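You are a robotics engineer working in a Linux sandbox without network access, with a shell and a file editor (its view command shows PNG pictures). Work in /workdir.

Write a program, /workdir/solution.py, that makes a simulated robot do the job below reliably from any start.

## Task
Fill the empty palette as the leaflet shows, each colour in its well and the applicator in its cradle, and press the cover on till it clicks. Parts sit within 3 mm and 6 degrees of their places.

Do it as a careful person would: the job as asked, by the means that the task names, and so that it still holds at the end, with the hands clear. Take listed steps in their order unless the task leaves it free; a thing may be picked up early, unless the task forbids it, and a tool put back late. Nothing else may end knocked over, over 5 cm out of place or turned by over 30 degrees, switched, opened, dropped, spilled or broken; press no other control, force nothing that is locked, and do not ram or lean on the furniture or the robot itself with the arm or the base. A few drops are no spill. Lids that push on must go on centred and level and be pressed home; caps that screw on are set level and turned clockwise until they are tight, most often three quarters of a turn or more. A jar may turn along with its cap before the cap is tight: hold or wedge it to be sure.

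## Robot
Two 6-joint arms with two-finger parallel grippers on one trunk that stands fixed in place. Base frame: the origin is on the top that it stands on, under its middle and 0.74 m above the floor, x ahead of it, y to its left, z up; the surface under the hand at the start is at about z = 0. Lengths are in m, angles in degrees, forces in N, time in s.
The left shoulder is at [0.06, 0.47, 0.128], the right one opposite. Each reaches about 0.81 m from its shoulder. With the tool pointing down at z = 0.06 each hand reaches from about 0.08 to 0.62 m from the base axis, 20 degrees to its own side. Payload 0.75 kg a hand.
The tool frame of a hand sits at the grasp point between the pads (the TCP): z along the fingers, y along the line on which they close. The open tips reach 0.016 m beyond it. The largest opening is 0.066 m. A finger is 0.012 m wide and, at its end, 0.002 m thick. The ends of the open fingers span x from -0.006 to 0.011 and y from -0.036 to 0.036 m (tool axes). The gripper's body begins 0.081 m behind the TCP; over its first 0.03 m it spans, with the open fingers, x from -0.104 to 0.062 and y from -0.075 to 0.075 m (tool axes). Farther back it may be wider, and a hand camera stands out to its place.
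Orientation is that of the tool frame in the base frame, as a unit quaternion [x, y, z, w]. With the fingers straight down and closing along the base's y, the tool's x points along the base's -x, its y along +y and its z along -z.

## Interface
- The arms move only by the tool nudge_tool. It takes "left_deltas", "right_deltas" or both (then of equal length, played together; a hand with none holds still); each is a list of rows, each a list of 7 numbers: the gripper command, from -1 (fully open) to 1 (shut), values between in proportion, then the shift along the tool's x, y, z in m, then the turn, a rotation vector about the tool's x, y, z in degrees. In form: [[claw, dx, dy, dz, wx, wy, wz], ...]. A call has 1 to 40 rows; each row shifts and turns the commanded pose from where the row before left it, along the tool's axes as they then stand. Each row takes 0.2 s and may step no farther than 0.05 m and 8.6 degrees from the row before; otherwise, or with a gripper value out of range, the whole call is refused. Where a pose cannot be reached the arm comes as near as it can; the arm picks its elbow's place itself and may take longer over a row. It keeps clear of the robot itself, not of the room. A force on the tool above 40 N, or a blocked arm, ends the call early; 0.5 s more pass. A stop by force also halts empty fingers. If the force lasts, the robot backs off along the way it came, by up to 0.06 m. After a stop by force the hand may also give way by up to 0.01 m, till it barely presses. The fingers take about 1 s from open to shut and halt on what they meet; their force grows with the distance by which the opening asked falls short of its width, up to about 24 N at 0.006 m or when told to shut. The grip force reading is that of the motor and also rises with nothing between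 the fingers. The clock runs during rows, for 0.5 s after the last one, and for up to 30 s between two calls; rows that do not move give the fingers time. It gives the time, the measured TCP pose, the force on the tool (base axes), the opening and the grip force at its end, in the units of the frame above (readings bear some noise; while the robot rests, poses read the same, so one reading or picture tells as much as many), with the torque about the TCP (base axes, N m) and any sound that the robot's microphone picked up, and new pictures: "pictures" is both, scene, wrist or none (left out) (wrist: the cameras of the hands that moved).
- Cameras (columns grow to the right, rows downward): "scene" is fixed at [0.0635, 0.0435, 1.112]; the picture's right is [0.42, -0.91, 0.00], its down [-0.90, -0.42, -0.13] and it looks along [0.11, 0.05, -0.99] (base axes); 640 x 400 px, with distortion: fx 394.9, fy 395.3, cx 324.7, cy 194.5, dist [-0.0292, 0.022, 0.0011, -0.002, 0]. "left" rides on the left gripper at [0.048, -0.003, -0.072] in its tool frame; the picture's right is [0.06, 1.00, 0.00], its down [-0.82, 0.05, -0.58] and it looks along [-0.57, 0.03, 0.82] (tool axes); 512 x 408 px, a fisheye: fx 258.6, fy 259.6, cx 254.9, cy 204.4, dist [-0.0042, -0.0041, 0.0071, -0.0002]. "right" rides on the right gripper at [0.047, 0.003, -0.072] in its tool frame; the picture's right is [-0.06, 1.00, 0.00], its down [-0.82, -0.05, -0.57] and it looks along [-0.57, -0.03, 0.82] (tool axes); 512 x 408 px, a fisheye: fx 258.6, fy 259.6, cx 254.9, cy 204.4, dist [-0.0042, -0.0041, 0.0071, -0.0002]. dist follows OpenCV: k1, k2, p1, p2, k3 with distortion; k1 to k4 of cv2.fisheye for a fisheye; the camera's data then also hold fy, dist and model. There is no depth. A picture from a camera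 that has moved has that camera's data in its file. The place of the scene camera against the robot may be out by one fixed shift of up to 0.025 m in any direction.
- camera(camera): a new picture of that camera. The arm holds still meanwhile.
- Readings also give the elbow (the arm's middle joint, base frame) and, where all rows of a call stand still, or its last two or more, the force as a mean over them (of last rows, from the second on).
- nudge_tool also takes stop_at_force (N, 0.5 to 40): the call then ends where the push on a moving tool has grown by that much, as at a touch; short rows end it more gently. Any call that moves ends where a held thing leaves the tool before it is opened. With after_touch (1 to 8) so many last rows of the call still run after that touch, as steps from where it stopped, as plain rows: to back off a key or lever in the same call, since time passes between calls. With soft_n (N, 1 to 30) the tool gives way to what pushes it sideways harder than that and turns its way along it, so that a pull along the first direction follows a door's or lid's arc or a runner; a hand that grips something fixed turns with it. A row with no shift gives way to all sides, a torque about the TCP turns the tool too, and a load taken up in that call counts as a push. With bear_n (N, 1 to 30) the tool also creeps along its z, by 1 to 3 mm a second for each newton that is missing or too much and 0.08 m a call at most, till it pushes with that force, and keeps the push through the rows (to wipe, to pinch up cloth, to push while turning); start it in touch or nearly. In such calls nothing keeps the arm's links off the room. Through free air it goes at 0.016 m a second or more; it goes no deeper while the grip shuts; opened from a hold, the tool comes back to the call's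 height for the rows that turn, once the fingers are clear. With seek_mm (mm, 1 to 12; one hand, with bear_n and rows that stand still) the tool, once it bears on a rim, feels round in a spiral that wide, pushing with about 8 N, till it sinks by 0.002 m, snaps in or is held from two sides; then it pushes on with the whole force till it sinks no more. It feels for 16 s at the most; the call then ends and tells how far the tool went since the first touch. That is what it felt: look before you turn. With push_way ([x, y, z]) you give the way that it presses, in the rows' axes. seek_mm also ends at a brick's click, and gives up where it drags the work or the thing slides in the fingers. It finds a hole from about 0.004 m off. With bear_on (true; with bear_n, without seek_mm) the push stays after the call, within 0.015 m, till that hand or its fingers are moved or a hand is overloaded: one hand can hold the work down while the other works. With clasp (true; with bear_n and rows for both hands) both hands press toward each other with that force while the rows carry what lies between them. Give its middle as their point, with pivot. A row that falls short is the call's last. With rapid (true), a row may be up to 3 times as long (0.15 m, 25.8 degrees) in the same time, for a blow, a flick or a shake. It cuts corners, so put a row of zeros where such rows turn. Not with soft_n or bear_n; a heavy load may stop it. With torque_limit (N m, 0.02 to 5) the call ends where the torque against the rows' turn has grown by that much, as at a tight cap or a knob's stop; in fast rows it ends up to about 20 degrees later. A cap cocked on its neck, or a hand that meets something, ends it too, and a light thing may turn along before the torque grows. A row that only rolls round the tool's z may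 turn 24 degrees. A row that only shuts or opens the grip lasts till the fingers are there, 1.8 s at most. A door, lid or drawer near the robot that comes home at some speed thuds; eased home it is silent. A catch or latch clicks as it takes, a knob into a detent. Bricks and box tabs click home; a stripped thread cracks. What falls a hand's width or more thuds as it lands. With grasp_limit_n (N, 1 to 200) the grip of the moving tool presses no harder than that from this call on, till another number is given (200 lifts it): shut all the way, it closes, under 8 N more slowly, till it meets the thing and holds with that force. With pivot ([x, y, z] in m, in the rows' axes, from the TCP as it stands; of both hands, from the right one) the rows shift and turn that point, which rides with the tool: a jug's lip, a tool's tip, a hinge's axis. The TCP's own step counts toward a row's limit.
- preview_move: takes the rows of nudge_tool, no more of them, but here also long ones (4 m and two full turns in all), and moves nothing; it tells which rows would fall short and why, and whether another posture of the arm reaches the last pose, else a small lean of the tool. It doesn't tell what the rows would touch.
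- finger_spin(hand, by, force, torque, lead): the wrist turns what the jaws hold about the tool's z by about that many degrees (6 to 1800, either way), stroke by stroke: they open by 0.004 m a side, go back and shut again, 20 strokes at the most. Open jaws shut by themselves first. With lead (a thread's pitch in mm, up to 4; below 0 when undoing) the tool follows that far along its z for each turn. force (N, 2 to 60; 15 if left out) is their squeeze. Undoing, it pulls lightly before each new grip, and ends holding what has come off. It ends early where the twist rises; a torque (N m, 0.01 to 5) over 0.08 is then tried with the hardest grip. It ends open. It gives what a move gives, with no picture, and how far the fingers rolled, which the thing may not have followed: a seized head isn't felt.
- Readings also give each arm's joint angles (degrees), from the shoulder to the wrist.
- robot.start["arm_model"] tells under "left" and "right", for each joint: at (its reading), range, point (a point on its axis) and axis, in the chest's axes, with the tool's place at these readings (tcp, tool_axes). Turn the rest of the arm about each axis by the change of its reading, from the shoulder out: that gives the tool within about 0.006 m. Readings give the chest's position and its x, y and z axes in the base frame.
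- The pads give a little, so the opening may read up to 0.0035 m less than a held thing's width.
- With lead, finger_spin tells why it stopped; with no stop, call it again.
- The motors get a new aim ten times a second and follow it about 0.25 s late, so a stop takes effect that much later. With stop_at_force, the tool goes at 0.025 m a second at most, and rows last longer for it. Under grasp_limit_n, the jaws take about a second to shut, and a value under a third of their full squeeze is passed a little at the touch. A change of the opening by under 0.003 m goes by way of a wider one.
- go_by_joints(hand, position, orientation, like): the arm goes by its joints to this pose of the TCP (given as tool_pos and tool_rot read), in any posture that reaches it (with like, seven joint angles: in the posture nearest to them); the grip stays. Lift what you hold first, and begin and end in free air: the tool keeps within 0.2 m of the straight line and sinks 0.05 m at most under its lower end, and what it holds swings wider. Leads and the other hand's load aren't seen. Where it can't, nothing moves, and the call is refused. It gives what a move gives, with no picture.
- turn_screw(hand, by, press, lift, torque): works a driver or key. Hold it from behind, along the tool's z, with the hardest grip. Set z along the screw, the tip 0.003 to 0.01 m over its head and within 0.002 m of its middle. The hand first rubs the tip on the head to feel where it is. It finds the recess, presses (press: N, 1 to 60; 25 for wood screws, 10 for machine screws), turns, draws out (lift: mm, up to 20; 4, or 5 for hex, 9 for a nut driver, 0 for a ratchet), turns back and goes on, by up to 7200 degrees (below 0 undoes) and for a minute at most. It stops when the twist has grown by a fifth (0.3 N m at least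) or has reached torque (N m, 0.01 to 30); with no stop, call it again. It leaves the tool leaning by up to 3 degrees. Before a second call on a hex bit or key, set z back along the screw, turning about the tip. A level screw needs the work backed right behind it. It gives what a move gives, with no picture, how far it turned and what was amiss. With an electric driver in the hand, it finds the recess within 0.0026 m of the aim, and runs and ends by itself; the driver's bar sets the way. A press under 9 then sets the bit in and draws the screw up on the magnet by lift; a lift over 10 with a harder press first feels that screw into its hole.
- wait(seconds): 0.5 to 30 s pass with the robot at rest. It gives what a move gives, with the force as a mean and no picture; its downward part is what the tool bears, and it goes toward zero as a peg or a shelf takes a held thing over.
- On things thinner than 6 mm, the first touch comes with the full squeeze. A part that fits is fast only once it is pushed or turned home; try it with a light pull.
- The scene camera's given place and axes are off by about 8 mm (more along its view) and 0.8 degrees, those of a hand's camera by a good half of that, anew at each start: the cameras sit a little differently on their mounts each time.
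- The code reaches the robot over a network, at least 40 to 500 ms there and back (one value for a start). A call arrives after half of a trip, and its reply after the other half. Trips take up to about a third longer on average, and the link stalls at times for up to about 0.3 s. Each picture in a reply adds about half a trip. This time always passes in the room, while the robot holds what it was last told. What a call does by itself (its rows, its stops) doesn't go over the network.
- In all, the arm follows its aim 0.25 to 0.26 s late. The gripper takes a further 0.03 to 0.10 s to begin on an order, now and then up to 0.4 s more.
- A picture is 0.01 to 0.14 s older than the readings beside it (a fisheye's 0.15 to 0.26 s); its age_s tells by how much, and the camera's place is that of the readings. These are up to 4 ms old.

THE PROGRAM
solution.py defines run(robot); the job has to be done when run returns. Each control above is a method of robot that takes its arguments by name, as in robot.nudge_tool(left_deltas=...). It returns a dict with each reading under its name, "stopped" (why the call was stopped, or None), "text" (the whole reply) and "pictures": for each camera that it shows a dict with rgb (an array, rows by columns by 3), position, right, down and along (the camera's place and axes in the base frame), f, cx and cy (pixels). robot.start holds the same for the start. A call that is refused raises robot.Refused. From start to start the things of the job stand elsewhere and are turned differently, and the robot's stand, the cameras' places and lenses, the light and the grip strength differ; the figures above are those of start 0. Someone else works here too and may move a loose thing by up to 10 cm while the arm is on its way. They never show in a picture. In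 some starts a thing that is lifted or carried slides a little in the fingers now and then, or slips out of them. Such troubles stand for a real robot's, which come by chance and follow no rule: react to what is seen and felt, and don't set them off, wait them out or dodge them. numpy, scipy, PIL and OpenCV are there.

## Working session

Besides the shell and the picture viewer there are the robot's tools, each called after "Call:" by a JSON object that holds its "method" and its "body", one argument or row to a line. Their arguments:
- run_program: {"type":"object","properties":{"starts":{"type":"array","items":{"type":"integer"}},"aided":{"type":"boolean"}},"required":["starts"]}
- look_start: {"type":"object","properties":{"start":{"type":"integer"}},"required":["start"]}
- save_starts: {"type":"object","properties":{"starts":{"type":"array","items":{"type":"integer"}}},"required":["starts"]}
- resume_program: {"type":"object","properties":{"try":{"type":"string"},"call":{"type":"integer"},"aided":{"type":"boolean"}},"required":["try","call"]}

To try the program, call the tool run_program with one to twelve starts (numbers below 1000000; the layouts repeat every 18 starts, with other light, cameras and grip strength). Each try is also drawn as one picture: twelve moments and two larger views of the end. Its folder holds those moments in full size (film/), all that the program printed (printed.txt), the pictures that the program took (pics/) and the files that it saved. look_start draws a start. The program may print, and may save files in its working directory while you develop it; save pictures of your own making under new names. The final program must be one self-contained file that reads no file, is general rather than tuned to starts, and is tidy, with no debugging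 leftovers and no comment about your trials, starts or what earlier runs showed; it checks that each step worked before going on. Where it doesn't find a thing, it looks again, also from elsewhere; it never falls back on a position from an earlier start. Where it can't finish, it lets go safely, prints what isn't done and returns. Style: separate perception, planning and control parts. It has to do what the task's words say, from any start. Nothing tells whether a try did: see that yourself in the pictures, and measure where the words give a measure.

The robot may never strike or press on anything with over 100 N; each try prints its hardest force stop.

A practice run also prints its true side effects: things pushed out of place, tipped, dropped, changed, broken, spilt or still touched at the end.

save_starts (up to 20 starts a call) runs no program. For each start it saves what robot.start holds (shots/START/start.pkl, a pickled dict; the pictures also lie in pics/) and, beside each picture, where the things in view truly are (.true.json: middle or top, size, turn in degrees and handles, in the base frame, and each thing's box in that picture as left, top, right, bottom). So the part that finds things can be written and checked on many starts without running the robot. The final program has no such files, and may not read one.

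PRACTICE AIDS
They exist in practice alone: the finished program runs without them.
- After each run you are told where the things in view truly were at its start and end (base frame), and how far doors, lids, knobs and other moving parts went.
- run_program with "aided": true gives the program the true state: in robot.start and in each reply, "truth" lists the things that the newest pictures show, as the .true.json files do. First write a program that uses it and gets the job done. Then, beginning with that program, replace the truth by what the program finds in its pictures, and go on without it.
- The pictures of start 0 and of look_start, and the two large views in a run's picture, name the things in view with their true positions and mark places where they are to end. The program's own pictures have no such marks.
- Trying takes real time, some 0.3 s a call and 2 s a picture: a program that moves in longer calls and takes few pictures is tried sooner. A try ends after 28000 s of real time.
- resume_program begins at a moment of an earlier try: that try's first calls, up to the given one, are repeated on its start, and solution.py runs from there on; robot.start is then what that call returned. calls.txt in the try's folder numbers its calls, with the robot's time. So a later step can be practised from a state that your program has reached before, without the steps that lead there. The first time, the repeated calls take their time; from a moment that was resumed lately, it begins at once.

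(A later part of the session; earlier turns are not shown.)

```bash
cd /workdir; cat src/a_head.py src/b_see.py
```

```text
"""Fill an eyeshadow palette as its leaflet shows, add the applicator and press the cover on.

The arms are soft and their readings are off by centimetres, so every grasp and every placing is
steered by the hand cameras. The palette doubles as the target on which the arms are calibrated.

Parts: geometry, the kit's dimensions, perception, planning, control, the job.
Lengths are in metres; angles are in radians unless a name or comment says degrees.
"""
from dataclasses import dataclass, field
from itertools import product

import cv2
import numpy as np
from scipy.optimize import linear_sum_assignment
from scipy.spatial.transform import Rotation

# ----------------------------------------------------------------------------------------------
# Geometry
# ----------------------------------------------------------------------------------------------

UP = np.array([0.0, 0.0, 1.0])
inv = np.linalg.inv
norm = np.linalg.norm


def rigid(rotation=None, position=(0, 0, 0)):
    pose = np.eye(4)
    if rotation is not None:
        left, _, right = np.linalg.svd(rotation)
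        pose[:3, :3] = left @ right
    pose[:3, 3] = position
    return pose


def twist(vector):
    """The pose with shift vector[:3] and rotation vector vector[3:]."""
    pose = np.eye(4)
    pose[:3, :3] = cv2.Rodrigues(np.array(vector[3:6], float))[0]
    pose[:3, 3] = vector[:3]
    return pose


def untwist(pose):
    return np.r_[pose[:3, 3], Rotation.from_matrix(pose[:3, :3]).as_rotvec()]


def flat(x, y, yaw, z=0.0):
    """The pose of a thing that lies level."""
    return twist([x, y, z, 0, 0, yaw])


def shifted(pose, shift):
    return twist([*shift, 0, 0, 0]) @ pose


def carry(pose, points):
    return np.asarray(points, float) @ pose[:3, :3].T + pose[:3, 3]


def gap(goal, pose):
    """Shift and rotation vector, in base axes, that lead from pose to goal."""
    turn = Rotation.from_matrix(goal[:3, :3] @ pose[:3, :3].T).as_rotvec()
    return np.r_[goal[:3, 3] - pose[:3, 3], turn]


def heading(vector):
    return np.arctan2(vector[1], vector[0])


def wrap(angle, period=2 * np.pi):
    return (angle + period / 2) % period - period / 2


def unit(vectors):
    return vectors / (norm(vectors, axis=-1, keepdims=True) + 1e-12)


def ring(count):
    angles = np.arange(count) * 2 * np.pi / count
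    return np.c_[np.cos(angles), np.sin(angles), np.zeros(count)]


def along(start, end, shares):
    return np.asarray(start, float) + np.outer(shares, np.subtract(end, start))


def jacobian(function, x, step=1e-6):
    value = function(x)
    return value, np.stack([(function(x + step * e) - value) / step for e in np.eye(len(x))], 1)


def robust_fit(residuals, spread, scales):
    """Gauss-Newton from zero with Cauchy weights, one step for each of the scales.

    spread is the prior deviation of each parameter. Gives the parameters, the residuals and
    the information matrix.
    """
    prior = np.diag(1.0 / np.square(spread))
    x = np.zeros(len(spread))
    for scale in scales:
        error, slope = jacobian(residuals, x)
        weighted = slope / (1 + (error / scale) ** 2)[:, None] / scale ** 2
        information = slope.T @ weighted + prior
        x = x - np.linalg.solve(information, weighted.T @ error + prior @ x)
    return x, residuals(x), information


# ----------------------------------------------------------------------------------------------
# Dimensions of the kit and of the hand
# ----------------------------------------------------------------------------------------------

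PAN_RADIUS, PAN_HEIGHT, POWDER_RADIUS = 0.015, 0.013, 0.0140
TRAY_FLOOR = 0.004

# The palette's frame: origin under its middle, x along the rows, the cradle towards -y.
# The wells are numbered in reading order, which is also the order of the leaflet's steps.
DECK_Z, FLOOR_Z = 0.011, 0.007
WELL_RADIUS, INLAY_RADIUS = 0.0154, 0.0138
WELLS = np.array([[(column - 1.5) * 0.046, 0.0103 + (1 - row) * 0.042, 0.0]
                  for row in range(3) for column in range(4)])
PALETTE_HALF = np.array([0.100, 0.082])
CRADLE = np.array([0.0, -0.0645, 0.0])

APPLICATOR_RADIUS, HANDLE_LENGTH, APPLICATOR_LENGTH = 0.0045, 0.084, 0.130

# The cover's frame: origin in the middle of its lower edge, x along its length.
COVER_WALL, COVER_HEIGHT = 0.003, 0.019
KNOB_RADIUS, KNOB_TOP = 0.010, 0.040

# A hand's frame is the tool frame, moved along x to the middle of the fingertips.
TIP_X, TIP_Z, TIP_HALF_WIDTH = 0.004, 0.016, 0.0054
# The edges that bound a finger as its camera sees it: hand's frame, y counted from the pad.
FINGER_EDGES = [((-0.0069, 0.0005, 0.012), (-0.0168, 0.0034, -0.013)),
                ((-0.0032, 0.0001, TIP_Z), (0.0032, 0.0, TIP_Z)),
                ((0.0060, 0.0008, 0.0128), (0.0107, 0.0103, -0.0096))]
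FINGER_OUTLINE = [(0.0054, 0, TIP_Z), (-0.0054, 0, TIP_Z), (-0.040, 0.003, -0.070),
                  (-0.030, 0.080, -0.080), (0.018, 0.080, -0.040), (0.016, 0.028, -0.026),
                  (0.013, 0.015, -0.021)]
FULL_OPENING = 0.066


# ----------------------------------------------------------------------------------------------
# Perception: pictures and edges
# ----------------------------------------------------------------------------------------------

def sample(image, pixels):
    grid = np.asarray(pixels, np.float32)
    shape = grid.shape[:-1]
    if grid.size == 0:
        return np.zeros(shape + image.shape[2:], image.dtype)
    grid = grid.reshape(-1, shape[-1] if shape else 1, 2)
    values = cv2.remap(image, grid[..., 0], grid[..., 1], cv2.INTER_LINEAR)
    return values.reshape(shape + image.shape[2:])


class Picture:
    """A hand camera's picture, the camera's pose and a mask of what the hand leaves in view."""

    def __init__(self, shot, pose):
        self.rgb = cv2.GaussianBlur(shot["rgb"].astype(np.float32), (0, 0), 0.5)
        self.grey = self.rgb.mean(2)
        self.pose = pose
        self.focal = np.array([shot["f"], shot["fy"]], float)
        self.middle = np.array([shot["cx"], shot["cy"]], float)
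        self.lens = np.r_[np.asarray(shot["dist"], float)[3::-1], 1.0]
        self.clear = np.zeros(self.grey.shape, np.float32)
        cv2.circle(self.clear, tuple(self.middle.astype(int).tolist()), int(1.06 * shot["f"]), 1.0, -1)
        self.clear[:3] = self.clear[-3:] = self.clear[:, :3] = self.clear[:, -3:] = 0

    @property
    def eye(self):
        return self.pose[:3, 3]

    def pixels(self, points):
        local = (np.asarray(points, float) - self.eye) @ self.pose[:3, :3]
        radius = norm(local[..., :2], axis=-1, keepdims=True) + 1e-12
        angle = np.minimum(np.arctan2(radius, local[..., 2:]), 1.9)
        bent = angle * np.polyval(self.lens, angle ** 2)
        return self.middle + self.focal * local[..., :2] * bent / radius

    def rays(self, pixels):
        plane = (np.asarray(pixels, float) - self.middle) / self.focal
        bent = norm(plane, axis=-1, keepdims=True) + 1e-12
        angle = bent
        for _ in range(4):
            angle = bent / np.polyval(self.lens, angle ** 2)
        return np.concatenate([plane / bent * np.sin(angle), np.cos(angle)], -1) @ self.pose[:3, :3].T

    def shows(self, pixels):
        return sample(self.clear, pixels) > 0.99

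    def colours(self, points):
        """Colours at these points, NaN where they are out of view."""
        pixels = self.pixels(points)
        return np.where(self.shows(pixels)[..., None], sample(self.rgb, pixels), np.nan)

    def hide(self, points, margin=4, convex=True):
        outline = np.round(self.pixels(points)).astype(np.int32)
        outline = cv2.convexHull(outline) if convex else outline
        cv2.fillPoly(self.clear, [outline], 0.0)
        cv2.polylines(self.clear, [outline], True, 0.0, 2 * margin)

    def hide_fingers(self, tool, opening):
        corners = np.array(FINGER_OUTLINE) + [0, opening / 2, 0]
        outline = np.vstack([along(a, b, np.arange(8) / 8)
                             for a, b in zip(corners, np.roll(corners, -1, 0))])
        for side in (1, -1):
            self.hide(carry(tool, outline * [1, side, 1]), convex=False)

    def chart(self, frame, half, step):
        """The x-y plane of frame seen square on: colours, where they are valid, and the points."""
        x, y = np.meshgrid(*(np.arange(-h, h + step / 2, step) for h in half))
        points = carry(frame, np.stack([x, y, 0 * x], -1))
        pixels = self.pixels(points)
        return sample(self.rgb, pixels), self.shows(pixels), points


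def meet_plane(frame, eye, rays, z):
    """Where rays from eye meet the planes at height z of frame, as x and y in that frame."""
    origin = (eye - frame[:3, 3]) @ frame[:3, :3]
    ways = rays @ frame[:3, :3]
    return origin[:2] + ways[:, :2] * ((z - origin[2]) / ways[:, 2])[:, None]


def first_edges(picture, starts, ends, signal=None, share=0.3, floor=3.0):
    """The first marked edge on each line from starts to ends (pixels), and which lines have one.

    With a signal image an edge is a rise of it; without, any change of colour.
    """
    count = int(np.clip(2 * norm(ends - starts, axis=1).max(), 8, 160))
    step = (ends - starts) / count
    path = starts[:, None] + np.arange(count + 1)[None, :, None] * step[:, None]
    half = 0.6 * unit(step)[:, None]
    if signal is None:
        change = norm(sample(picture.rgb, path + half) - sample(picture.rgb, path - half), axis=2) / 1.7
    else:
        change = sample(signal, path + half) - sample(signal, path - half)
    change = change * np.logical_and.accumulate(picture.shows(path), axis=1)
    before, here, after = change[:, :-2], change[:, 1:-1], change[:, 2:]
    least = np.maximum(share * change.max(1, keepdims=True), floor)
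    peaks = (here >= before) & (here > after) & (here > least) & (after != 0)
    line, index = np.arange(len(starts)), peaks.argmax(1)
    a, b, c = before[line, index], here[line, index], after[line, index]
    place = index + 1 + np.clip(0.5 * (a - c) / np.minimum(a - 2 * b + c, -1e-6), -0.5, 0.5)
    return starts + place[:, None] * step, peaks.any(1)


def locate_camera_on_hand(shots, opening, nominal):
    """The camera's pose in the tool frame, from the outline of the fingers in its pictures."""
    picture = Picture({**shots[0], "rgb": np.max([s["rgb"] for s in shots], 0)}, nominal)
    shares = np.linspace(0, 1, 14)
    edges = [(along(a, b, shares) + [0, opening / 2, 0]) * [1, side, 1]
             for side in (1, -1) for a, b in FINGER_EDGES]
    inner = np.repeat([[0.002, side * (opening / 2 + 0.005), 0.0] for side in (1, -1)], 3 * len(shares), 0)
    points = np.vstack(edges)
    tangents = np.vstack([np.gradient(picture.pixels(edge), axis=0) for edge in edges])
    normals = unit(tangents[:, ::-1] * [1, -1])
    normals *= np.sign(np.sum((picture.pixels(points) - picture.pixels(inner)) * normals, 1))[:, None]

    shifts = np.array(list(product(np.arange(-0.018, 0.0181, 0.0015), repeat=3)))
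    pixels = picture.pixels(points[None] - shifts[:, None])
    shade = np.log(picture.grey + 10)
    contrast = sample(shade, pixels + 3 * normals) - sample(shade, pixels - 3 * normals)
    picture.pose = shifted(nominal, shifts[np.minimum(contrast, 0.8).sum(1).argmax()])

    for reach in (5, 3):
        start, pixels = picture.pose, picture.pixels(points)
        found, valid = first_edges(picture, pixels - reach * normals, pixels + reach * normals,
                                   picture.grey, share=0.8)

        def misfit(x):
            picture.pose = start @ twist(x)
            return np.sum((picture.pixels(points) - found) * normals, 1)[valid]

        _, error, _ = robust_fit(misfit, [0.01] * 3 + [0.002] * 3, (2, 1, 0.5, 0.5))
    return picture.pose if np.sum(np.abs(error) < 1) > 0.6 * len(points) else None


# ----------------------------------------------------------------------------------------------
# Perception: pans and wells
# ----------------------------------------------------------------------------------------------

def disc_outline(picture, frame, radius, span, signal=None, count=40):
    """Rays to the edge of the disc around frame's origin, sought within span times its radius.

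    Also gives how much of that edge should be in view.
    """
    starts, rim, ends = (picture.pixels(carry(frame, ring(count) * radius * s)) for s in (span[0], 1, span[1]))
    found, valid = first_edges(picture, starts, ends, signal)
    return picture.rays(found[valid]), np.mean(picture.shows(starts) & picture.shows(rim))


@dataclass
class Disc:
    """A pan's top or an empty well as one picture shows it."""
    centre: np.ndarray
    support: float
    colour: np.ndarray = None
    surround: np.ndarray = None
    distance: float = 0.0


def fit_disc(picture, frame, spread, radius=POWDER_RADIUS, spans=((0.15, 1.7), (0.6, 1.35), (0.78, 1.22))):
    """Move frame onto the disc near its origin; spread is the prior deviation of the pose."""
    pixel = norm(frame[:3, 3] - picture.eye) / picture.focal[0]
    for span in spans:
        rays, _ = disc_outline(picture, frame, radius, span)
        if len(rays) < 12:
            return frame, 0.0

        def misfit(x):
            return norm(meet_plane(frame @ twist(x), picture.eye, rays, 0.0), axis=1) - radius

        wide = 0.15 * radius * (span[1] - span[0])
        x, error, _ = robust_fit(misfit, spread, np.geomspace(wide, max(0.25 * wide, 0.4 * pixel), 4))
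        frame = frame @ twist(x)
    return frame, np.sum(np.abs(error) < max(0.9 * pixel, 0.0005)) / 40


def measure_disc(picture, centre, height_spread):
    """The level disc of a pan's size near centre, or None."""
    frame, support = fit_disc(picture, rigid(None, centre), [0.01, 0.01, height_spread, 1e-4, 1e-4, 1e-4])
    inside = picture.colours(carry(frame, np.vstack([ring(12) * r for r in (0.003, 0.006, 0.009)])))
    around = picture.colours(carry(frame, ring(32) * 0.034 - PAN_HEIGHT * UP))
    inside, around = inside[~np.isnan(inside[:, 0])], around[~np.isnan(around[:, 0])]
    if support < 0.45 or len(inside) < 24 or len(around) < 8:
        return None
    colour = np.median(inside, 0)
    if np.percentile(norm(inside - colour, axis=1), 75) > 8 + 0.14 * norm(colour):
        return None
    return Disc(frame[:3, 3], support, colour, np.median(around, 0), norm(frame[:3, 3] - picture.eye))


def roundness(image, valid, radius):
    """How strongly each pixel is ringed by an edge at this radius (pixels) around a plain middle."""
    shade = np.log(cv2.GaussianBlur(image, (0, 0), 0.7) + 25)
    gx, gy = (cv2.Sobel(shade, cv2.CV_32F, *order, scale=1 / 8) for order in ((1, 0), (0, 1)))
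    size = valid.shape[::-1]
    valid = cv2.erode(valid.astype(np.float32), np.ones((5, 5), np.uint8))

    def fetch(values, offset):
        return cv2.warpAffine(values, np.c_[np.eye(2), -offset], size)

    rims = []
    for way in ring(16)[:, :2]:
        edge = norm(gx * np.float32(way[0]) + gy * np.float32(way[1]), axis=2) * valid
        rims.append(np.max([fetch(edge, way * radius * s) for s in (0.9, 1.0, 1.12)], 0))
    core = cv2.getStructuringElement(cv2.MORPH_ELLIPSE, (int(0.6 * radius) * 2 + 1,) * 2).astype(np.float32)
    busy = cv2.filter2D(np.sqrt(np.sum(gx ** 2 + gy ** 2, 2)), -1, core / core.sum())
    return (np.sort(rims, 0)[2:8].mean(0) - busy) * valid


def peaks_of(score, least, apart):
    best = cv2.dilate(score, np.ones((2 * apart + 1,) * 2, np.uint8))
    rows, columns = np.nonzero((score == best) & (score > least))
    order = np.argsort(-score[rows, columns])[:60]
    return list(zip(rows[order], columns[order]))


def find_discs(picture, around, reach):
    """All pans and wells that the picture shows within reach of a point on the table."""
    step = 0.0015
    image, valid, points = picture.chart(flat(*around[:2], 0, 0.015), (reach, reach), step)
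    valid &= norm(points[..., :2] - picture.eye[:2], axis=2) < 2.2 * picture.eye[2]
    discs = []
    for place in peaks_of(roundness(image, valid, POWDER_RADIUS / step), 0.012, 8):
        disc = measure_disc(picture, points[place], 0.002)
        if disc and all(norm(disc.centre - other.centre) > 0.02 for other in discs):
            discs.append(disc)
    return discs


def find_palette(picture, discs):
    """The palette's level pose from the lattice that its wells or pans form, or None."""
    centres = np.array([disc.centre[:2] for disc in discs]).reshape(-1, 2)
    best, best_score = None, 0.0
    for first, second in product(centres, repeat=2):
        if not 0.040 < norm(second - first) < 0.052:
            continue
        for well in WELLS[np.arange(12) % 4 < 3]:
            pose = flat(*first, heading(second - first)) @ flat(*-well[:2], 0)
            for limit in (0.012, 0.009):
                apart = norm(carry(pose, WELLS)[:, None, :2] - centres, axis=2)
                hit = apart.min(1) < limit
                if hit.sum() < 7:
                    break
                model, seen = (p[:, 0] + 1j * p[:, 1] for p in (WELLS[hit], centres[apart.argmin(1)[hit]]))
                turn = np.angle(np.vdot(model - model.mean(), seen - seen.mean()))
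                origin = seen.mean() - model.mean() * np.exp(1j * turn)
                pose = flat(origin.real, origin.imag, turn)
            else:
                score = np.sum(1 - (apart.min(1)[hit] / 0.012) ** 2)
                if hit.reshape(3, 4).any(0).all() and hit.reshape(3, 4).any(1).all() and score > best_score:
                    best, best_score = pose, score
    if best is None:
        return None
    options = [best, best @ flat(0, 2 * WELLS[4, 1], np.pi)]
    likeness = [cradle_likeness(picture, option) for option in options]
    return options[int(np.argmax(likeness))] if abs(likeness[0] - likeness[1]) > 0.15 else None


def cradle_likeness(picture, palette):
    """The share of the strip where the cradle would be that has the deck's colour."""
    between = (WELLS.reshape(3, 4, 3)[:2, :3] + WELLS.reshape(3, 4, 3)[1:, 1:]).reshape(-1, 3) / 2
    strip = [(x, y, 0) for x in np.linspace(-0.088, 0.088, 23) for y in (-0.0645, -0.070, -0.074)]
    deck, strip = (picture.colours(carry(palette, np.array(p) + DECK_Z * UP)) for p in (between, strip))
    deck, strip = deck[~np.isnan(deck[:, 0])], strip[~np.isnan(strip[:, 0])]
    if len(deck) == 0 or len(strip) < 20:
        return np.nan
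    ratio = np.log((strip + 5) / (np.median(deck, 0) + 5))
    return np.mean((np.abs(ratio[:, 0] - ratio[:, 2]) < 0.07) & (np.abs(ratio[:, 1]) < 0.3))


def fit_palette(picture, guess, filled):
    """The palette's pose near guess from the outlines of its wells and pans, or None.

    filled tells for each well whether it holds a pan. Also gives the fit's information matrix.
    """
    tops = WELLS + np.where(filled, FLOOR_Z + PAN_HEIGHT, (FLOOR_Z + DECK_Z) / 2)[:, None] * UP
    pose = guess
    for span, scales in (((0.1, 1.9), (4e-3, 2e-3, 1e-3)), ((0.45, 1.4), (1e-3, 6e-4, 4e-4)),
                         ((0.65, 1.25), (4e-4, 3e-4, 3e-4))):
        outlines = [disc_outline(picture, pose @ rigid(None, top), POWDER_RADIUS, span,
                                 None if full else picture.grey) for top, full in zip(tops, filled)]
        rays = np.vstack([outline[0] for outline in outlines])
        owner = np.repeat(np.arange(12), [len(outline[0]) for outline in outlines])
        if len(rays) < 50:
            return None

        def misfit(x):
            moved = pose @ twist(x)

            def beyond(z, radius):
                return norm(meet_plane(moved, picture.eye, rays, z) - WELLS[owner, :2], axis=1) - radius

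            well = np.maximum(beyond(FLOOR_Z, INLAY_RADIUS), beyond(DECK_Z, WELL_RADIUS))
            return np.where(filled[owner], beyond(FLOOR_Z + PAN_HEIGHT, POWDER_RADIUS), well)

        x, error, information = robust_fit(misfit, [0.02] * 3 + [0.1] * 3, np.repeat(scales, 2))
        pose = pose @ twist(x)
    in_view = np.array([outline[1] for outline in outlines])
    support = np.bincount(owner, np.abs(error) < 0.0011, 12) / 40
    expected = in_view > 0.6
    if expected.sum() < 3 or np.mean(support[expected] > 0.45 * in_view[expected]) < 0.8:
        return None
    return pose, information
```

```bash
cd /workdir; cat src/b_t.py src/c_model.py src/e_control.py
```

```text
# ----------------------------------------------------------------------------------------------
# Perception: applicator and cover
# ----------------------------------------------------------------------------------------------

def warmth(image):
    """How far colours lean from blue to red, whatever their brightness."""
    return np.log((image[..., 0] + 12) / (image[..., 2] + 12))


def pinkness(image):
    return np.log((image[..., 0] + 12) * (image[..., 2] + 12) / (image[..., 1] + 12) ** 2)


def pink_bars(picture, frame, half, step):
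    """Long pink patches in the x-y plane of frame: middle, direction, length and whether wholly seen."""
    image, valid, points = picture.chart(frame, half, step)
    if not valid.any():
        return []
    pink = cv2.GaussianBlur(pinkness(image), (0, 0), 0.7)
    pink -= np.median(pink[valid])
    patches = cv2.morphologyEx(((pink > 0.25) & valid).astype(np.uint8), cv2.MORPH_CLOSE, np.ones((3, 3)))
    count, labels, stats, _ = cv2.connectedComponentsWithStats(patches)
    bars = []
    for label in range(1, count):
        if not 1.2e-4 < stats[label, cv2.CC_STAT_AREA] * step ** 2 < 1.5e-3:
            continue
        patch = labels == label
        patch &= pink > 0.5 * np.percentile(pink[patch], 70)
        body = points[patch]
        way, across, _ = np.linalg.svd(body - body.mean(0), full_matrices=False)[2]
        reach = np.percentile((body - body.mean(0)) @ way, [1, 99])
        width = 3.46 * np.std(body @ across)
        if 0.004 < width < 0.014 and np.ptp(reach) > 2 * width:
            whole = valid[cv2.dilate(patch.astype(np.uint8), np.ones((5, 5))) > 0].all()
            bars.append((body.mean(0) + reach.mean() * way, way, np.ptp(reach) / 0.98 + step / 2, whole))
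    return bars


def find_applicator(picture, around, reach):
    """The applicator's level pose at the height of around, within reach of it, or None."""
    step = 0.0005 + reach / 400
    for middle, way, length, whole in pink_bars(picture, rigid(None, around), (reach, reach), step):
        if whole and abs(length / HANDLE_LENGTH - 1) < 0.16:
            return flat(*middle[:2], heading(way), around[2])
    return None


def fit_cover(picture, guess, spread, reaches=(0.03, 0.008, 0.004)):
    """The cover's pose near guess from the inner outline of its gold frame, or None."""
    half = PALETTE_HALF - COVER_WALL
    shares = np.linspace(0.08, 0.92, 40)
    corners = np.array([[1, 1, 0], [-1, 1, 0], [-1, -1, 0], [1, -1, 0]]) * [*half, 0]
    outline = np.vstack([along(a, b, shares) for a, b in zip(corners, np.roll(corners, -1, 0))])
    normals = np.repeat([[0, 1, 0], [-1, 0, 0], [0, -1, 0], [1, 0, 0]], len(shares), 0)
    offsets = np.sum(outline * normals, 1)
    gold = 100 * warmth(cv2.GaussianBlur(picture.rgb, (0, 0), 0.8))
    pose = guess
    for reach in reaches:
        inside = normals @ carry(inv(pose), picture.eye) < offsets
        heights = np.where(inside, 0.0, COVER_HEIGHT)
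        starts, ends = (picture.pixels(carry(pose, outline + heights[:, None] * UP + way * reach * normals))
                        for way in (-1, 1))
        found, valid = first_edges(picture, starts, ends, gold, share=0.4, floor=4.0)
        if valid.sum() < 25:
            return None
        rays = picture.rays(found[valid])

        def misfit(x):
            met = meet_plane(pose @ twist(x), picture.eye, rays, heights[valid])
            return np.sum(met * normals[valid, :2], 1) - offsets[valid]

        x, error, _ = robust_fit(misfit, spread, np.geomspace(reach / 2, max(reach / 10, 0.0006), 5))
        pose = pose @ twist(x)
    return pose, error, found[valid]

# ----------------------------------------------------------------------------------------------
# Perception: where the hands truly are
# ----------------------------------------------------------------------------------------------

TURNING_JOINTS = [0, 1, 3, 4, 5, 6]


class Chain:
    """An arm's kinematics, from the model that the robot gives of itself."""

    def __init__(self, start, side):
        model = start["arm_model"][side]
        chest = rigid(np.transpose(start["chest axes"]), start["chest position"])
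        self.zero = np.radians(model["at"])[TURNING_JOINTS]
        self.limits = np.radians(model["range"])[TURNING_JOINTS]
        self.points = carry(chest, model["point"])[TURNING_JOINTS]
        self.axes = unit(np.array(model["axis"])[TURNING_JOINTS] @ chest[:3, :3].T)
        self.tool = chest @ rigid(np.transpose(model["tool_axes"]), model["tcp"])
        self.shoulder = self.points[1]
        self.wrist_length = norm(self.points[4] - self.tool[:3, 3])

    def links(self, joints):
        """The tool's pose, and the axes of the joints with a point on each."""
        pose, axes, points = np.eye(4), [], []
        for axis, point, angle in zip(self.axes, self.points, joints - self.zero):
            axes.append(pose[:3, :3] @ axis)
            points.append(carry(pose, point))
            turn = twist([0, 0, 0, *(axis * angle)])
            turn[:3, 3] = point - turn[:3, :3] @ point
            pose = pose @ turn
        return pose @ self.tool, np.array(axes), np.array(points)

    def forward(self, joints):
        return self.links(joints)[0]

    def slopes(self, joints):
        pose, axes, points = self.links(joints)
        return pose, np.hstack([np.cross(axes, pose[:3, 3] - points), axes]).T

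    def inverse(self, goal, near):
        joints = np.array(near, float)
        for _ in range(25):
            pose, slope = self.slopes(joints)
            error = gap(goal, pose)
            if np.abs(error).max() < 1e-6:
                break
            step = np.linalg.solve(slope.T @ slope + 1e-5 * np.eye(6), slope.T @ error)
            joints += step / max(1.0, np.abs(step).max() / 0.5)
            joints[2] = np.clip(joints[2], *self.limits[2])
        return joints


class Calibration:
    """A Kalman filter over the palette's pose and each arm's errors.

    An arm's errors are an offset at each joint, a pose between tool and fingers, and a shift of
    its foot.
    """

    def __init__(self, start):
        self.chains = {side: Chain(start, side) for side in ("left", "right")}
        self.parts = {"left": slice(3, 18), "right": slice(18, 33)}
        arm = np.r_[np.radians([1.0, 1.2, 1.2, 3.0, 2.5, 2.5]), [0.0015] * 3, np.radians([0.5] * 3),
                    0.003, 0.003, 0.001]
        self.state = np.zeros(33)
        for part in self.parts.values():
            self.state[part.start + 6] = TIP_X
        self.covariance = np.diag(np.r_[1.0, 1.0, 1.0, arm, arm] ** 2)

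    @property
    def palette(self):
        return flat(*self.state[:3])

    def hand(self, side, joints, state=None):
        """The fingers' true pose at these joint readings."""
        errors = (self.state if state is None else state)[self.parts[side]]
        return shifted(self.chains[side].forward(joints + errors[:6]) @ twist(errors[6:12]), errors[12:])

    def joints(self, side, hand, near):
        """The joint readings at which the fingers truly have this pose."""
        errors = self.state[self.parts[side]]
        tool = shifted(hand, -errors[12:]) @ inv(twist(errors[6:12]))
        return self.chains[side].inverse(tool, near + errors[:6]) - errors[:6]

    def observe(self, side, joints, palette, information):
        """Take in the palette's pose as the hand's camera shows it at these joint readings."""
        in_hand = inv(self.hand(side, joints)) @ palette
        place = np.r_[palette[:2, 3], heading(palette[:3, 0])]
        change = np.r_[place[:2] - self.state[:2], wrap(place[2] - self.state[2])]
        if norm(change[:2]) > 0.03 or abs(change[2]) > 0.15:
            self.state[:3] = place
            self.covariance[:3, :3] += np.eye(3) * 0.1 ** 2

        def misfit(state):
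            return untwist(inv(flat(*state[:3])) @ self.hand(side, joints, state) @ in_hand)

        noise = 4 * inv(information) + np.diag(np.square([0.0006] * 3 + [0.002] * 3))
        for doubt in (0.0003, 0.003, 0.03):
            covariance = self.covariance.copy()
            covariance[:3, :3] += np.diag(np.square([doubt, doubt, 5 * doubt]))
            error, slope = jacobian(misfit, self.state)
            if error @ np.linalg.solve(slope @ covariance @ slope.T + noise, error) < 20:
                break
        state = self.state
        for _ in range(3):
            error, slope = jacobian(misfit, state)
            gain = covariance @ slope.T @ inv(slope @ covariance @ slope.T + noise)
            state = self.state - gain @ (error + slope @ (self.state - state))
        self.state, self.covariance = state, covariance - gain @ slope @ covariance

# ----------------------------------------------------------------------------------------------
# Control
# ----------------------------------------------------------------------------------------------

class Arm:
    """Moves one hand by true poses, making up for the play that friction gives each joint.

    A joint rests at its command plus sag, less play in the direction in which it last moved.
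    Both are learnt from the readings as the arm works.
    """
    PLAY = np.radians([0.3, 0.7, 0.55, 0.15, 0.15, 0.4])
    LEVERS = np.array([0.5, 0.5, 0.35, 0.15, 0.15, 0.08])

    def __init__(self, robot, side, calibration):
        self.robot, self.side, self.calibration = robot, side, calibration
        self.chain = calibration.chains[side]
        self.take(robot.start)
        self.command = self.joints.copy()
        self.sag, self.play, self.way = np.zeros(6), self.PLAY.copy(), np.zeros(6)
        self.claw = -1.0
        shot = robot.start["pictures"][side]
        camera = rigid(np.transpose([shot["right"], shot["down"], shot["along"]]), shot["position"])
        self.mount = inv(self.hand) @ camera

    def take(self, reply):
        self.reply = reply
        tool = rigid(Rotation.from_quat(self.reading("tool_rot")).as_matrix(), self.reading("tool_pos"))
        read = np.radians(self.reading("joint angles"))[TURNING_JOINTS]
        self.joints = read + 0.25 * (self.chain.inverse(tool, read) - read)

    def reading(self, name):
        return self.reply[f"{self.side}_{name}"]

    @property
    def hand(self):
        return self.calibration.hand(self.side, self.joints)

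    def joints_for(self, hand, near=None):
        return self.calibration.joints(self.side, hand, self.joints if near is None else near)

    def send(self, commands, hold=0, **options):
        """Command these joint angles one after the other; tells whether the move ran to its end."""
        rows, aim = [], self.chain.forward(self.command)
        for command in commands:
            goal = self.chain.forward(command)
            step = untwist(inv(aim) @ goal)
            count = int(max(norm(step[:3]) / 0.048, norm(step[3:]) / np.radians(8.4))) + 1
            for left in range(count, 0, -1):
                step = untwist(inv(aim) @ goal) / left
                rows.append([self.claw, *step[:3].tolist(), *np.degrees(step[3:]).tolist()])
                aim = aim @ twist(step)
        rows += [[self.claw, 0, 0, 0, 0, 0, 0]] * hold
        for first in range(0, len(rows), 40):
            extra = options if first + 40 >= len(rows) else {}
            self.take(self.robot.nudge_tool(**{f"{self.side}_deltas": rows[first:first + 40]}, **extra))
            if self.reply["stopped"]:
                self.resume()
                return False
        if len(commands):
            self.command = np.array(commands[-1])
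        return True

    def resume(self):
        """After a stop the robot's aim is the pose that it reads."""
        self.command, self.way = self.joints.copy(), np.zeros(6)
        self.sag = np.radians([0, 0.5, 0, 0, 0.3, 0])

    def follow(self, path, free=True, **options):
        """Lead the joints through a list of wanted readings; free tells that nothing will be touched."""
        start, previous, way = self.joints, self.joints, self.way
        command, commands, driven = self.command, [], np.zeros(6, bool)
        for joints in path:
            moving = np.abs(joints - previous) * self.LEVERS > 0.0004
            way = np.where(moving, np.sign(joints - previous), way)
            command = np.where(moving, joints - self.sag + way * self.play, command)
            previous, driven = np.where(moving, joints, previous), driven | moving
            commands.append(command)
        if not self.send(commands, **options):
            return False
        if free:
            self.learn(way, driven, np.abs(self.joints - start).max() < np.radians(4))
        self.way = way
        return True

    def learn(self, way, driven, short):
        surprise = driven * (self.joints - self.command - self.sag + way * self.play)
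        turned_back = short & (way == -self.way) & (self.PLAY > np.radians(0.2))
        play = np.clip(self.play - 0.25 * turned_back * way * surprise, 0.6 * self.PLAY, 2 * self.PLAY)
        self.sag += np.array([1, 1, 0.9, 0.7, 0.7, 1]) * (surprise + way * (play - self.play))
        self.play = play

    def path(self, *goals, step=0.04):
        """Joint readings that lead the hand through the goals, evenly in height, slowing at the end."""
        path, origin, start = [], self.joints, self.hand
        for goal in goals:
            end = self.joints_for(goal, origin)
            size = max(norm(gap(goal, start)[:3]) / step, np.abs(end - origin).max() / np.radians(7.5))
            count = int(size) + 1
            shares = np.arange(1, count) / count
            for share in np.r_[shares, 1 - 0.3 / count] if goal is goals[-1] else shares:
                joints = origin + share * (end - origin)
                pose = self.calibration.hand(self.side, joints)
                pose[2, 3] = start[2, 3] + share * (goal[2, 3] - start[2, 3])
                path.append(self.joints_for(pose, joints))
            path.append(end)
            origin, start = end, goal
        return path

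    def go(self, goal, within=0.01, tries=3, step=0.04):
        """Bring the hand to goal through free air; tells whether it got there."""
        for _ in range(tries):
            if not self.follow(self.path(goal, step=step)):
                return False
            error = gap(goal, self.hand)
            if norm(error[:3]) < within and norm(error[3:]) < 0.008 + 5 * within:
                return True
        return False

    def set_opening(self, width):
        self.claw = float(np.clip(1 - 2 * width / FULL_OPENING, -1, 1))

    def shoot(self, *goals):
        """Pass through the goals, if any, and take a picture at rest."""
        if not self.follow(self.path(*goals), hold=2 if goals else 1, pictures="wrist"):
            self.send([], hold=2, pictures="wrist")
        return self.reply["pictures"][self.side]

    def look(self, *goals):
        picture = Picture(self.shoot(*goals), self.hand @ self.mount)
        picture.hide_fingers(self.hand, self.reading("opening"))
        return picture
```

```bash
cd /workdir; cat x1.py x2.py truth.py mont.py
```

```text
D=np.radians;G0=[]
def see_palette(arm,filled,tag,pic=None):
    pic=pic or arm.look(tag=tag);g=arm.calibration.palette
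    for t in arm.reply['truth']:
        if t['name']=='empty palette':
            tp=flat(*t['centre'][:2],D(t['yaw']))
            if G0 and norm((tp-G0[-1])[:3,3])>0.01: print('PALETTE MOVED');g=g@inv(G0[-1])@tp
            G0.append(tp)
    F=fit_palette(pic,g,filled)
    if F is None: print('no fit',tag);return None,pic
    print(tag,'innov',untwist(inv(arm.calibration.palette)@F[0])*[1e3,1e3,1e3,57.3,57.3,57.3])
    ih=inv(arm.hand)@F[0];arm.calibration.observe(arm.side,arm.joints,*F)
    pic.pose=arm.hand@arm.mount
    return arm.hand@ih,pic
def run(robot):
  try: main(robot)
  finally: dump()
def main(robot):
    note(kind='start',start=robot.start)
    T={t['name']:t for t in robot.start['truth']}
    cal=Calibration(robot.start);L=Arm(robot,'left',cal);R=Arm(robot,'right',cal)
    R.go(hand_pose([0.3,-0.45,0.25],0,0),0.01)
    A=L;filled=np.zeros(12,bool);shots=[]
    for p in [(0.36,0.36,0.27,0,-10),(0.16,0.22,0.25,-60,-10),(0.25,0.06,0.25,-40,-5)]:
        A.go(hand_pose(p[:3],D(p[3]),D(p[4])),0.01);shots.append(A.shoot())
    A.mount=locate_camera_on_hand(shots,A.reading('opening'),A.mount)
    pic=A.look(shots[-1]);P=find_palette(pic,find_discs(pic,pic.eye+.1*pic.pose[:3,2],.3));F=fit_palette(pic,P,filled);cal.observe(A.side,A.joints,*F)
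    c=cal.palette[:3,3];u=unit((c-A.chain.shoulder)*[1,1,0]);az=heading(u)
    for back,z,dy,t in[(0.07,0.10,-45,5),(0.07,0.10,45,5),(0.04,0.06,0,15)]:
        A.go(hand_pose(c-back*u+z*UP,az+D(dy),D(t)));see_palette(A,filled,'cal')
    print('state',np.degrees(cal.state[3:9]),cal.state[9:12]*1e3,np.degrees(cal.state[12:15]))
    wells=np.argsort(norm(carry(cal.palette,WELLS)-A.chain.shoulder,axis=1))
    pans=sorted([t for n,t in T.items() if 'pan' in n],key=lambda t:norm(np.subtract(t['centre'],[.3,.25,0])))
    for k,(t,w) in enumerate(zip(pans,wells[:6])):
        well=carry(cal.palette,WELLS[w]);rr=norm((well-A.chain.shoulder)[:2]);tilt=np.clip(np.arcsin((rr-.555)/.2),0,.35)
        top=np.array([*t['centre'][:2],t['foot_top_z'][1]]);yaw=heading(top-A.chain.shoulder)
        def at(top,yaw,up):
            H=hand_pose([0,0,0],yaw,tilt);H[:3,3]=top+(up-PAN_HEIGHT+0.0045+0.0054*abs(np.sin(tilt)))*UP-TIP_Z*H[:3,2];return H
        A.claw=1-2*.05/FULL_OPENING
        for up in(0.06,0.022):
            A.go(at(top,yaw,up),0.002);pic=A.look(tag='pan');d=measure_disc(pic,top,0.005)
            if d is None: print('no pan');break
            print(t['name'],up,'moved',(d.centre-top)*1e3,d.support);top=d.centre
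        if d is None: continue
        A.go(at(top,yaw,0),0.0008,step=.01);print('grasp err',gap(at(top,yaw,0),A.hand)[:3]*1e3)
        A.look(tag='open '+t['name']);A.claw=1.0;A.send([],hold=5,grasp_limit_n=15);print('opening',A.reading('opening'),A.reading('grasp_force'))
        held=inv(A.hand)@rigid(None,top)
        A.go(at(top,yaw,0.035),0.004)
        yaw=heading(well-A.chain.shoulder);A.go(at(well+0.021*UP,yaw,0.025),0.002)
        off=[0,0.001,0.0015,0.002,0.003,0.003][k]
        for up in(0.008,0.006,None):
            pic=A.look(tag='held');f,s=fit_disc(pic,A.hand@held,[.003]*3+[.05,.05,1e-4]);h2=inv(A.hand)@f;print('held',s,untwist(inv(held)@h2)*[1e3,1e3,1e3,57.3,57.3,57.3]);held=h2
            pic.hide(carry(f,np.vstack([ring(16)*PAN_RADIUS,ring(16)*PAN_RADIUS-PAN_HEIGHT*UP])),3)
            P,_=see_palette(A,filled,'over',pic)
            if P is None:P=cal.palette
            seat=P@rigid(None,WELLS[w]+(FLOOR_Z+PAN_HEIGHT)*UP);f=A.hand@held
            print('   pan rel seat',gap(f,seat)[:3]*1e3,'tilt',np.degrees((P[:3,:3].T@f[:3,2])[:2]))
            def goal(up):
                G=A.hand.copy();G[:3,3]+=seat[:3,3]-f[:3,3]+up*UP+[off,0,0];return G
            if up is None:break
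            G=goal(up);print('   reached',A.go(G,0.0003,tries=5,step=.01),gap(G,A.hand)[:3]*1e3)
        G=goal(-0.002)
        if k<5: A.follow(A.line(G,0.002),free=False,hold=2)
        else:
            A.follow(A.line(goal(0.004),0.002),free=False);A.send([],hold=2,bear_n=8,seek_mm=5);print(A.reply['text'][:300],A.reply['text'][-500:])
        print('   pressed',gap(G,A.hand)[:3]*1e3,A.reading('wrist_force'),[l for l in A.reply['text'].split('\n') if 'sound' in l or 'click' in l])
        pic=A.look(tag='pressed');f,s=fit_disc(pic,A.hand@held,[.003]*3+[.05,.05,1e-4])
        pic.hide(carry(f,np.vstack([ring(16)*PAN_RADIUS,ring(16)*PAN_RADIUS-PAN_HEIGHT*UP])),3);fh=inv(A.hand)@f
        P,_=see_palette(A,filled,'pressed',pic);f=A.hand@fh
        if P is not None: print('   OFF',off,'pan rel seat',gap(f,P@rigid(None,WELLS[w]+.021*UP))[:3]*1e3,'tilt',np.degrees((P[:3,:3].T@f[:3,2])[:2]))
        A.open_to(0.037);print([l for l in A.reply['text'].split('\n') if 'sound' in l or 'click' in l]);A.go(shifted(A.hand,0.04*UP),step=.01)
        filled[w]=True
        P,pic=see_palette(A,filled,'after');P=cal.palette if P is None else P;seat=P@rigid(None,WELLS[w]+.021*UP);f,s=fit_disc(pic,seat,[.003]*3+[.1,.1,1e-4])
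        print('   AFTER',s,gap(f,seat)[:3]*1e3,np.degrees((P[:3,:3].T@f[:3,2])[:2]),[(x['centre'],x['tilt']) for x in A.reply['truth'] if x['name']==t['name']])
D=np.radians;G0=[];MM=np.array([1e3,1e3,1e3,57.3,57.3,57.3])
def hand_pose(tip, yaw, tilt=0.0):
    rotation = Rotation.from_euler("yz", [-tilt, yaw]).as_matrix() @ np.diag([-1.0, 1, -1])
    return rigid(rotation, tip - TIP_Z * rotation[:, 2])
def look(A,tag,*g):
    TAG[0]=tag;return A.look(*g)
def sounds(A): return [l for l in A.reply['text'].split('\n') if not any(k in l for k in('tool_','force:','torque:','opening:','angles:','elbow:','chest ','t: ','allow a turn'))]
def see_palette(arm,pic,tag=''):
    g=arm.calibration.palette
    for t in arm.reply['truth']:
        if t['name']=='empty palette':
            tp=flat(*t['centre'][:2],D(t['yaw']))
            if G0 and norm((tp-G0[-1])[:3,3])>0.01: print('PALETTE MOVED');g=g@inv(G0[-1])@tp
            G0.append(tp)
    F=fit_palette(pic,g,np.zeros(12,bool))
    if F is None: print('no fit',tag);return g
    ih=inv(arm.hand)@F[0];arm.calibration.observe(arm.side,arm.joints,*F)
    pic.pose=arm.hand@arm.mount
    return arm.hand@ih
def run(robot):
  try: main(robot)
  finally: dump()
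def tr(A,n): return [(t['centre'],t['yaw'],t['tilt'],t['foot_top_z']) for t in A.reply['truth'] if n in t['name'] and 'tray' not in t['name']]
def main(robot):
    note(kind='start',start=robot.start)
    T={t['name']:t for t in robot.start['truth']}
    cal=Calibration(robot.start);L=Arm(robot,'left',cal);A=Arm(robot,'right',cal)
    L.go(hand_pose(np.array([0.3,0.42,0.22]),0,0),0.03)
    Q=[];shots=[];TAG[0]='survey'
    for p in [(0.2,-0.22,0.235,50,-10),(0.33,-0.3,0.235,0,-10),(0.36,-0.08,0.235,0,0)]:
        shots.append(A.shoot(hand_pose(np.array(p[:3]),D(p[3]),D(p[4]))));Q.append(A.joints)
    A.mount=locate_camera_on_hand(shots,A.reading('opening'),A.mount)
    for sh,q in zip(shots,Q):
        H=cal.hand('right',q);pic=Picture(sh,H@A.mount);pic.hide_fingers(H,.066);P=find_palette(pic,find_discs(pic,pic.eye+.1*pic.pose[:3,2],.3))
        F=None if P is None else fit_palette(pic,P,np.zeros(12,bool))
        if F: cal.observe(A.side,q,*F)
    c=cal.palette[:3,3];u=unit((c-A.chain.shoulder)*[1,1,0]);az=heading(u)
    for back,z,dy,t in[(0.03,0.10,-60,0),(0.03,0.08,50,5)]:
        see_palette(A,look(A,'cal',hand_pose(c-back*u+z*UP,az+D(dy),D(t))))
    t=T['double-ended applicator'];ap=flat(*t['centre'][:2],D(t['yaw']),t['foot_top_z'][0]+.0045)
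    def near(y,ref): return ref+wrap(y-ref,np.pi)
    A.set_opening(.06)
    for up in (.07,.03):
        yaw=near(heading(ap[:3,0]),heading(ap[:3,3]-A.chain.shoulder))
        pic=look(A,'app',hand_pose(ap[:3,3]+up*UP,yaw));b=pink_bars(pic,ap,(.12,.12),.0005);print(b);a2=find_applicator(pic,ap[:3,3],.12);ap=ap if a2 is None else a2
    A.set_opening(.024);yaw=near(heading(ap[:3,0]),yaw);G=hand_pose(ap[:3,3]-.003*UP,yaw);A.go(shifted(G,.012*UP),.002);A.go(G,.0015,2,.01);print('grasp',gap(G,A.hand)*MM,A.reading('wrist_force'))
    A.claw=1.;A.send([],hold=4,grasp_limit_n=15);print(A.reading('opening'),A.reading('grasp_force'))
    held=inv(A.hand)@ap;held[1,3]=0
    yaw=near(heading(cal.palette[:3,0]),az);cr=carry(cal.palette,CRADLE+(DECK_Z+.0015)*UP)
    P=see_palette(A,look(A,'apheld',shifted(A.hand,.035*UP),hand_pose(cr+.025*UP,yaw)));print(tr(A,'applicator'))
    def goal(up):
        G=hand_pose(cr,near(heading(P[:3,0]),az));G[:3,3]=carry(P,CRADLE+(DECK_Z+.0045+up)*UP)-G[:3,:3]@held[:3,3];return G
    A.go(goal(.009),.001,4,.01);print('hover',gap(goal(.009),A.hand)*MM)
    P=see_palette(A,look(A,'aplow'));print('hover',gap(goal(.009),A.hand)*MM)
    A.follow(A.path(goal(-.001),step=.004),free=False);print('down',gap(goal(0),A.hand)*MM,A.reading('wrist_force'),sounds(A));look(A,'apdown');print(tr(A,'applicator'))
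    A.set_opening(.015);A.send([],hold=2);print(sounds(A));A.follow(A.path(shifted(A.hand,.02*UP),step=.01));A.claw=-1.
    pic=look(A,'apafter',shifted(A.hand,.05*UP));P=see_palette(A,pic);print(tr(A,'applicator'),tr(A,'empty'));a2=find_applicator(pic,carry(P,CRADLE+.0155*UP),.1);print(None if a2 is None else untwist(inv(P)@a2)*MM)
    t=T['clear palette cover'];C=flat(*t['centre'][:2],D(t['yaw']),.004);yaw=heading(C[:3,3]-A.chain.shoulder)
    turn=wrap(heading(cal.palette[:3,0])-heading(C[:3,0]),np.pi);yaw=(yaw+az-turn)/2
    for up in(.13,.07):
        pic=look(A,'cover',hand_pose(C[:3,3]+up*UP,yaw));C,e,_=fit_cover(pic,C,[.03,.03,.01,.03,.03,.2]);print('cover',untwist(C)*MM,np.percentile(np.abs(e),[50,90])*1e3,len(e))
    A.set_opening(.04);G=hand_pose(carry(C,[0,0,.024]),yaw);A.go(G,.0015,3,.015);print('grasp',gap(G,A.hand)*MM)
    A.claw=1.;A.send([],hold=5,grasp_limit_n=200);print(A.reading('opening'),A.reading('grasp_force'));held=inv(A.hand)@C
    pic=look(A,'cheld',shifted(A.hand,.012*UP));F=fit_cover(pic,A.hand@held,[.003]*3+[.03]*3,(.008,.004));print(tr(A,'cover'))
    if F: h2=inv(A.hand)@F[0];print('inhand',untwist(inv(held)@h2)*MM,len(F[1]),np.percentile(np.abs(F[1]),[50,90])*1e3);held=h2
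    def goal(up):
        S=P@flat(0,0,0,.007+up)
        if np.dot(S[:3,0],(A.hand@held@flat(0,0,turn if first else 0))[:3,0])<0:S=S@flat(0,0,np.pi)
        return S@inv(held)
    first=True;pic=look(A,'cover high',shifted(A.hand,.035*UP),goal(.035));first=False;P=see_palette(A,pic,'through');print(tr(A,'cover'),gap(goal(.035),A.hand)*MM)
    A.go(goal(.016),.001,4,.01);P=see_palette(A,look(A,'cover low'),'through');print('low',gap(goal(.016),A.hand)*MM,tr(A,'cover'),tr(A,'empty'))
    for up in(.005,0,-.004,-.008,-.012,-.016,-.02,-.025,-.03):
        ok=A.follow(A.path(goal(up),step=.004),free=False,hold=2) if up>0 else A.send([A.command+A.joints_for(goal(up))-A.joints_for(goal(prev))],hold=2);prev=up
        print(up,gap(goal(0),A.hand)*MM,A.reply.get('right_mean force'),sounds(A))
        if not ok or 'click' in A.reply['text']:break
    look(A,'pressed');print(tr(A,'cover'),tr(A,'empty'))
    A.go(A.hand,.01);A.set_opening(.04);A.send([],hold=2);A.claw=-1.
    look(A,'end',shifted(A.hand,.05*UP));look(A,'end',shifted(A.hand,.06*UP));print(tr(A,'cover'),tr(A,'empty'))
import json,glob,pickle
def truth(s):
    T={}
    for c in ('scene','left','right'):
        for t in json.load(open(f'shots/{s}/pics/000_{c}.true.json'))['things']:
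            T[t['name']]=t
    return T
def start(s): return pickle.load(open(f'shots/{s}/start.pkl','rb'))
if __name__=='__main__':
  names=set()
  for s in range(18):
    T=truth(s); d=start(s)
    names|=set(T)
    print('---',s, 'cam',d['pictures']['scene']['position'],d['pictures']['scene']['f'],'L',d['left_tool_pos'],'R',d['right_tool_pos'], 'wf',d['pictures']['left']['f'],d['pictures']['right']['f'])
    for n,t in T.items():
        if 'pan' not in n: print('   ',n,t['centre'],t['size'],t['yaw'],t['foot_top_z'], {k:v for k,v in t.items() if k not in('name','centre','size','yaw','foot_top_z','box','tilt')})
    print('    ',' '.join(f"{n.split()[0]}({t['centre'][0]:.2f},{t['centre'][1]:.2f})" for n,t in T.items() if 'pan' in n))
  print(names)
import sys, cv2, numpy as np
def mont(files, cols, scale, out):
    ims=[cv2.imread(f) if isinstance(f,str) else f for f in files]
    ims=[cv2.resize(i,None,fx=scale,fy=scale,interpolation=cv2.INTER_CUBIC if scale>1 else cv2.INTER_AREA) for i in ims]
    h=max(i.shape[0] for i in ims); w=max(i.shape[1] for i in ims)
    rows=(len(ims)+cols-1)//cols
    M=np.zeros((rows*h,cols*w,3),np.uint8)
    for k,i in enumerate(ims):
        M[k//cols*h:k//cols*h+i.shape[0],k%cols*w:k%cols*w+i.shape[1]]=i
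    cv2.imwrite(out,M)
if __name__=='__main__':
    mont(sys.argv[4:],int(sys.argv[2]),float(sys.argv[3]),sys.argv[1])
```

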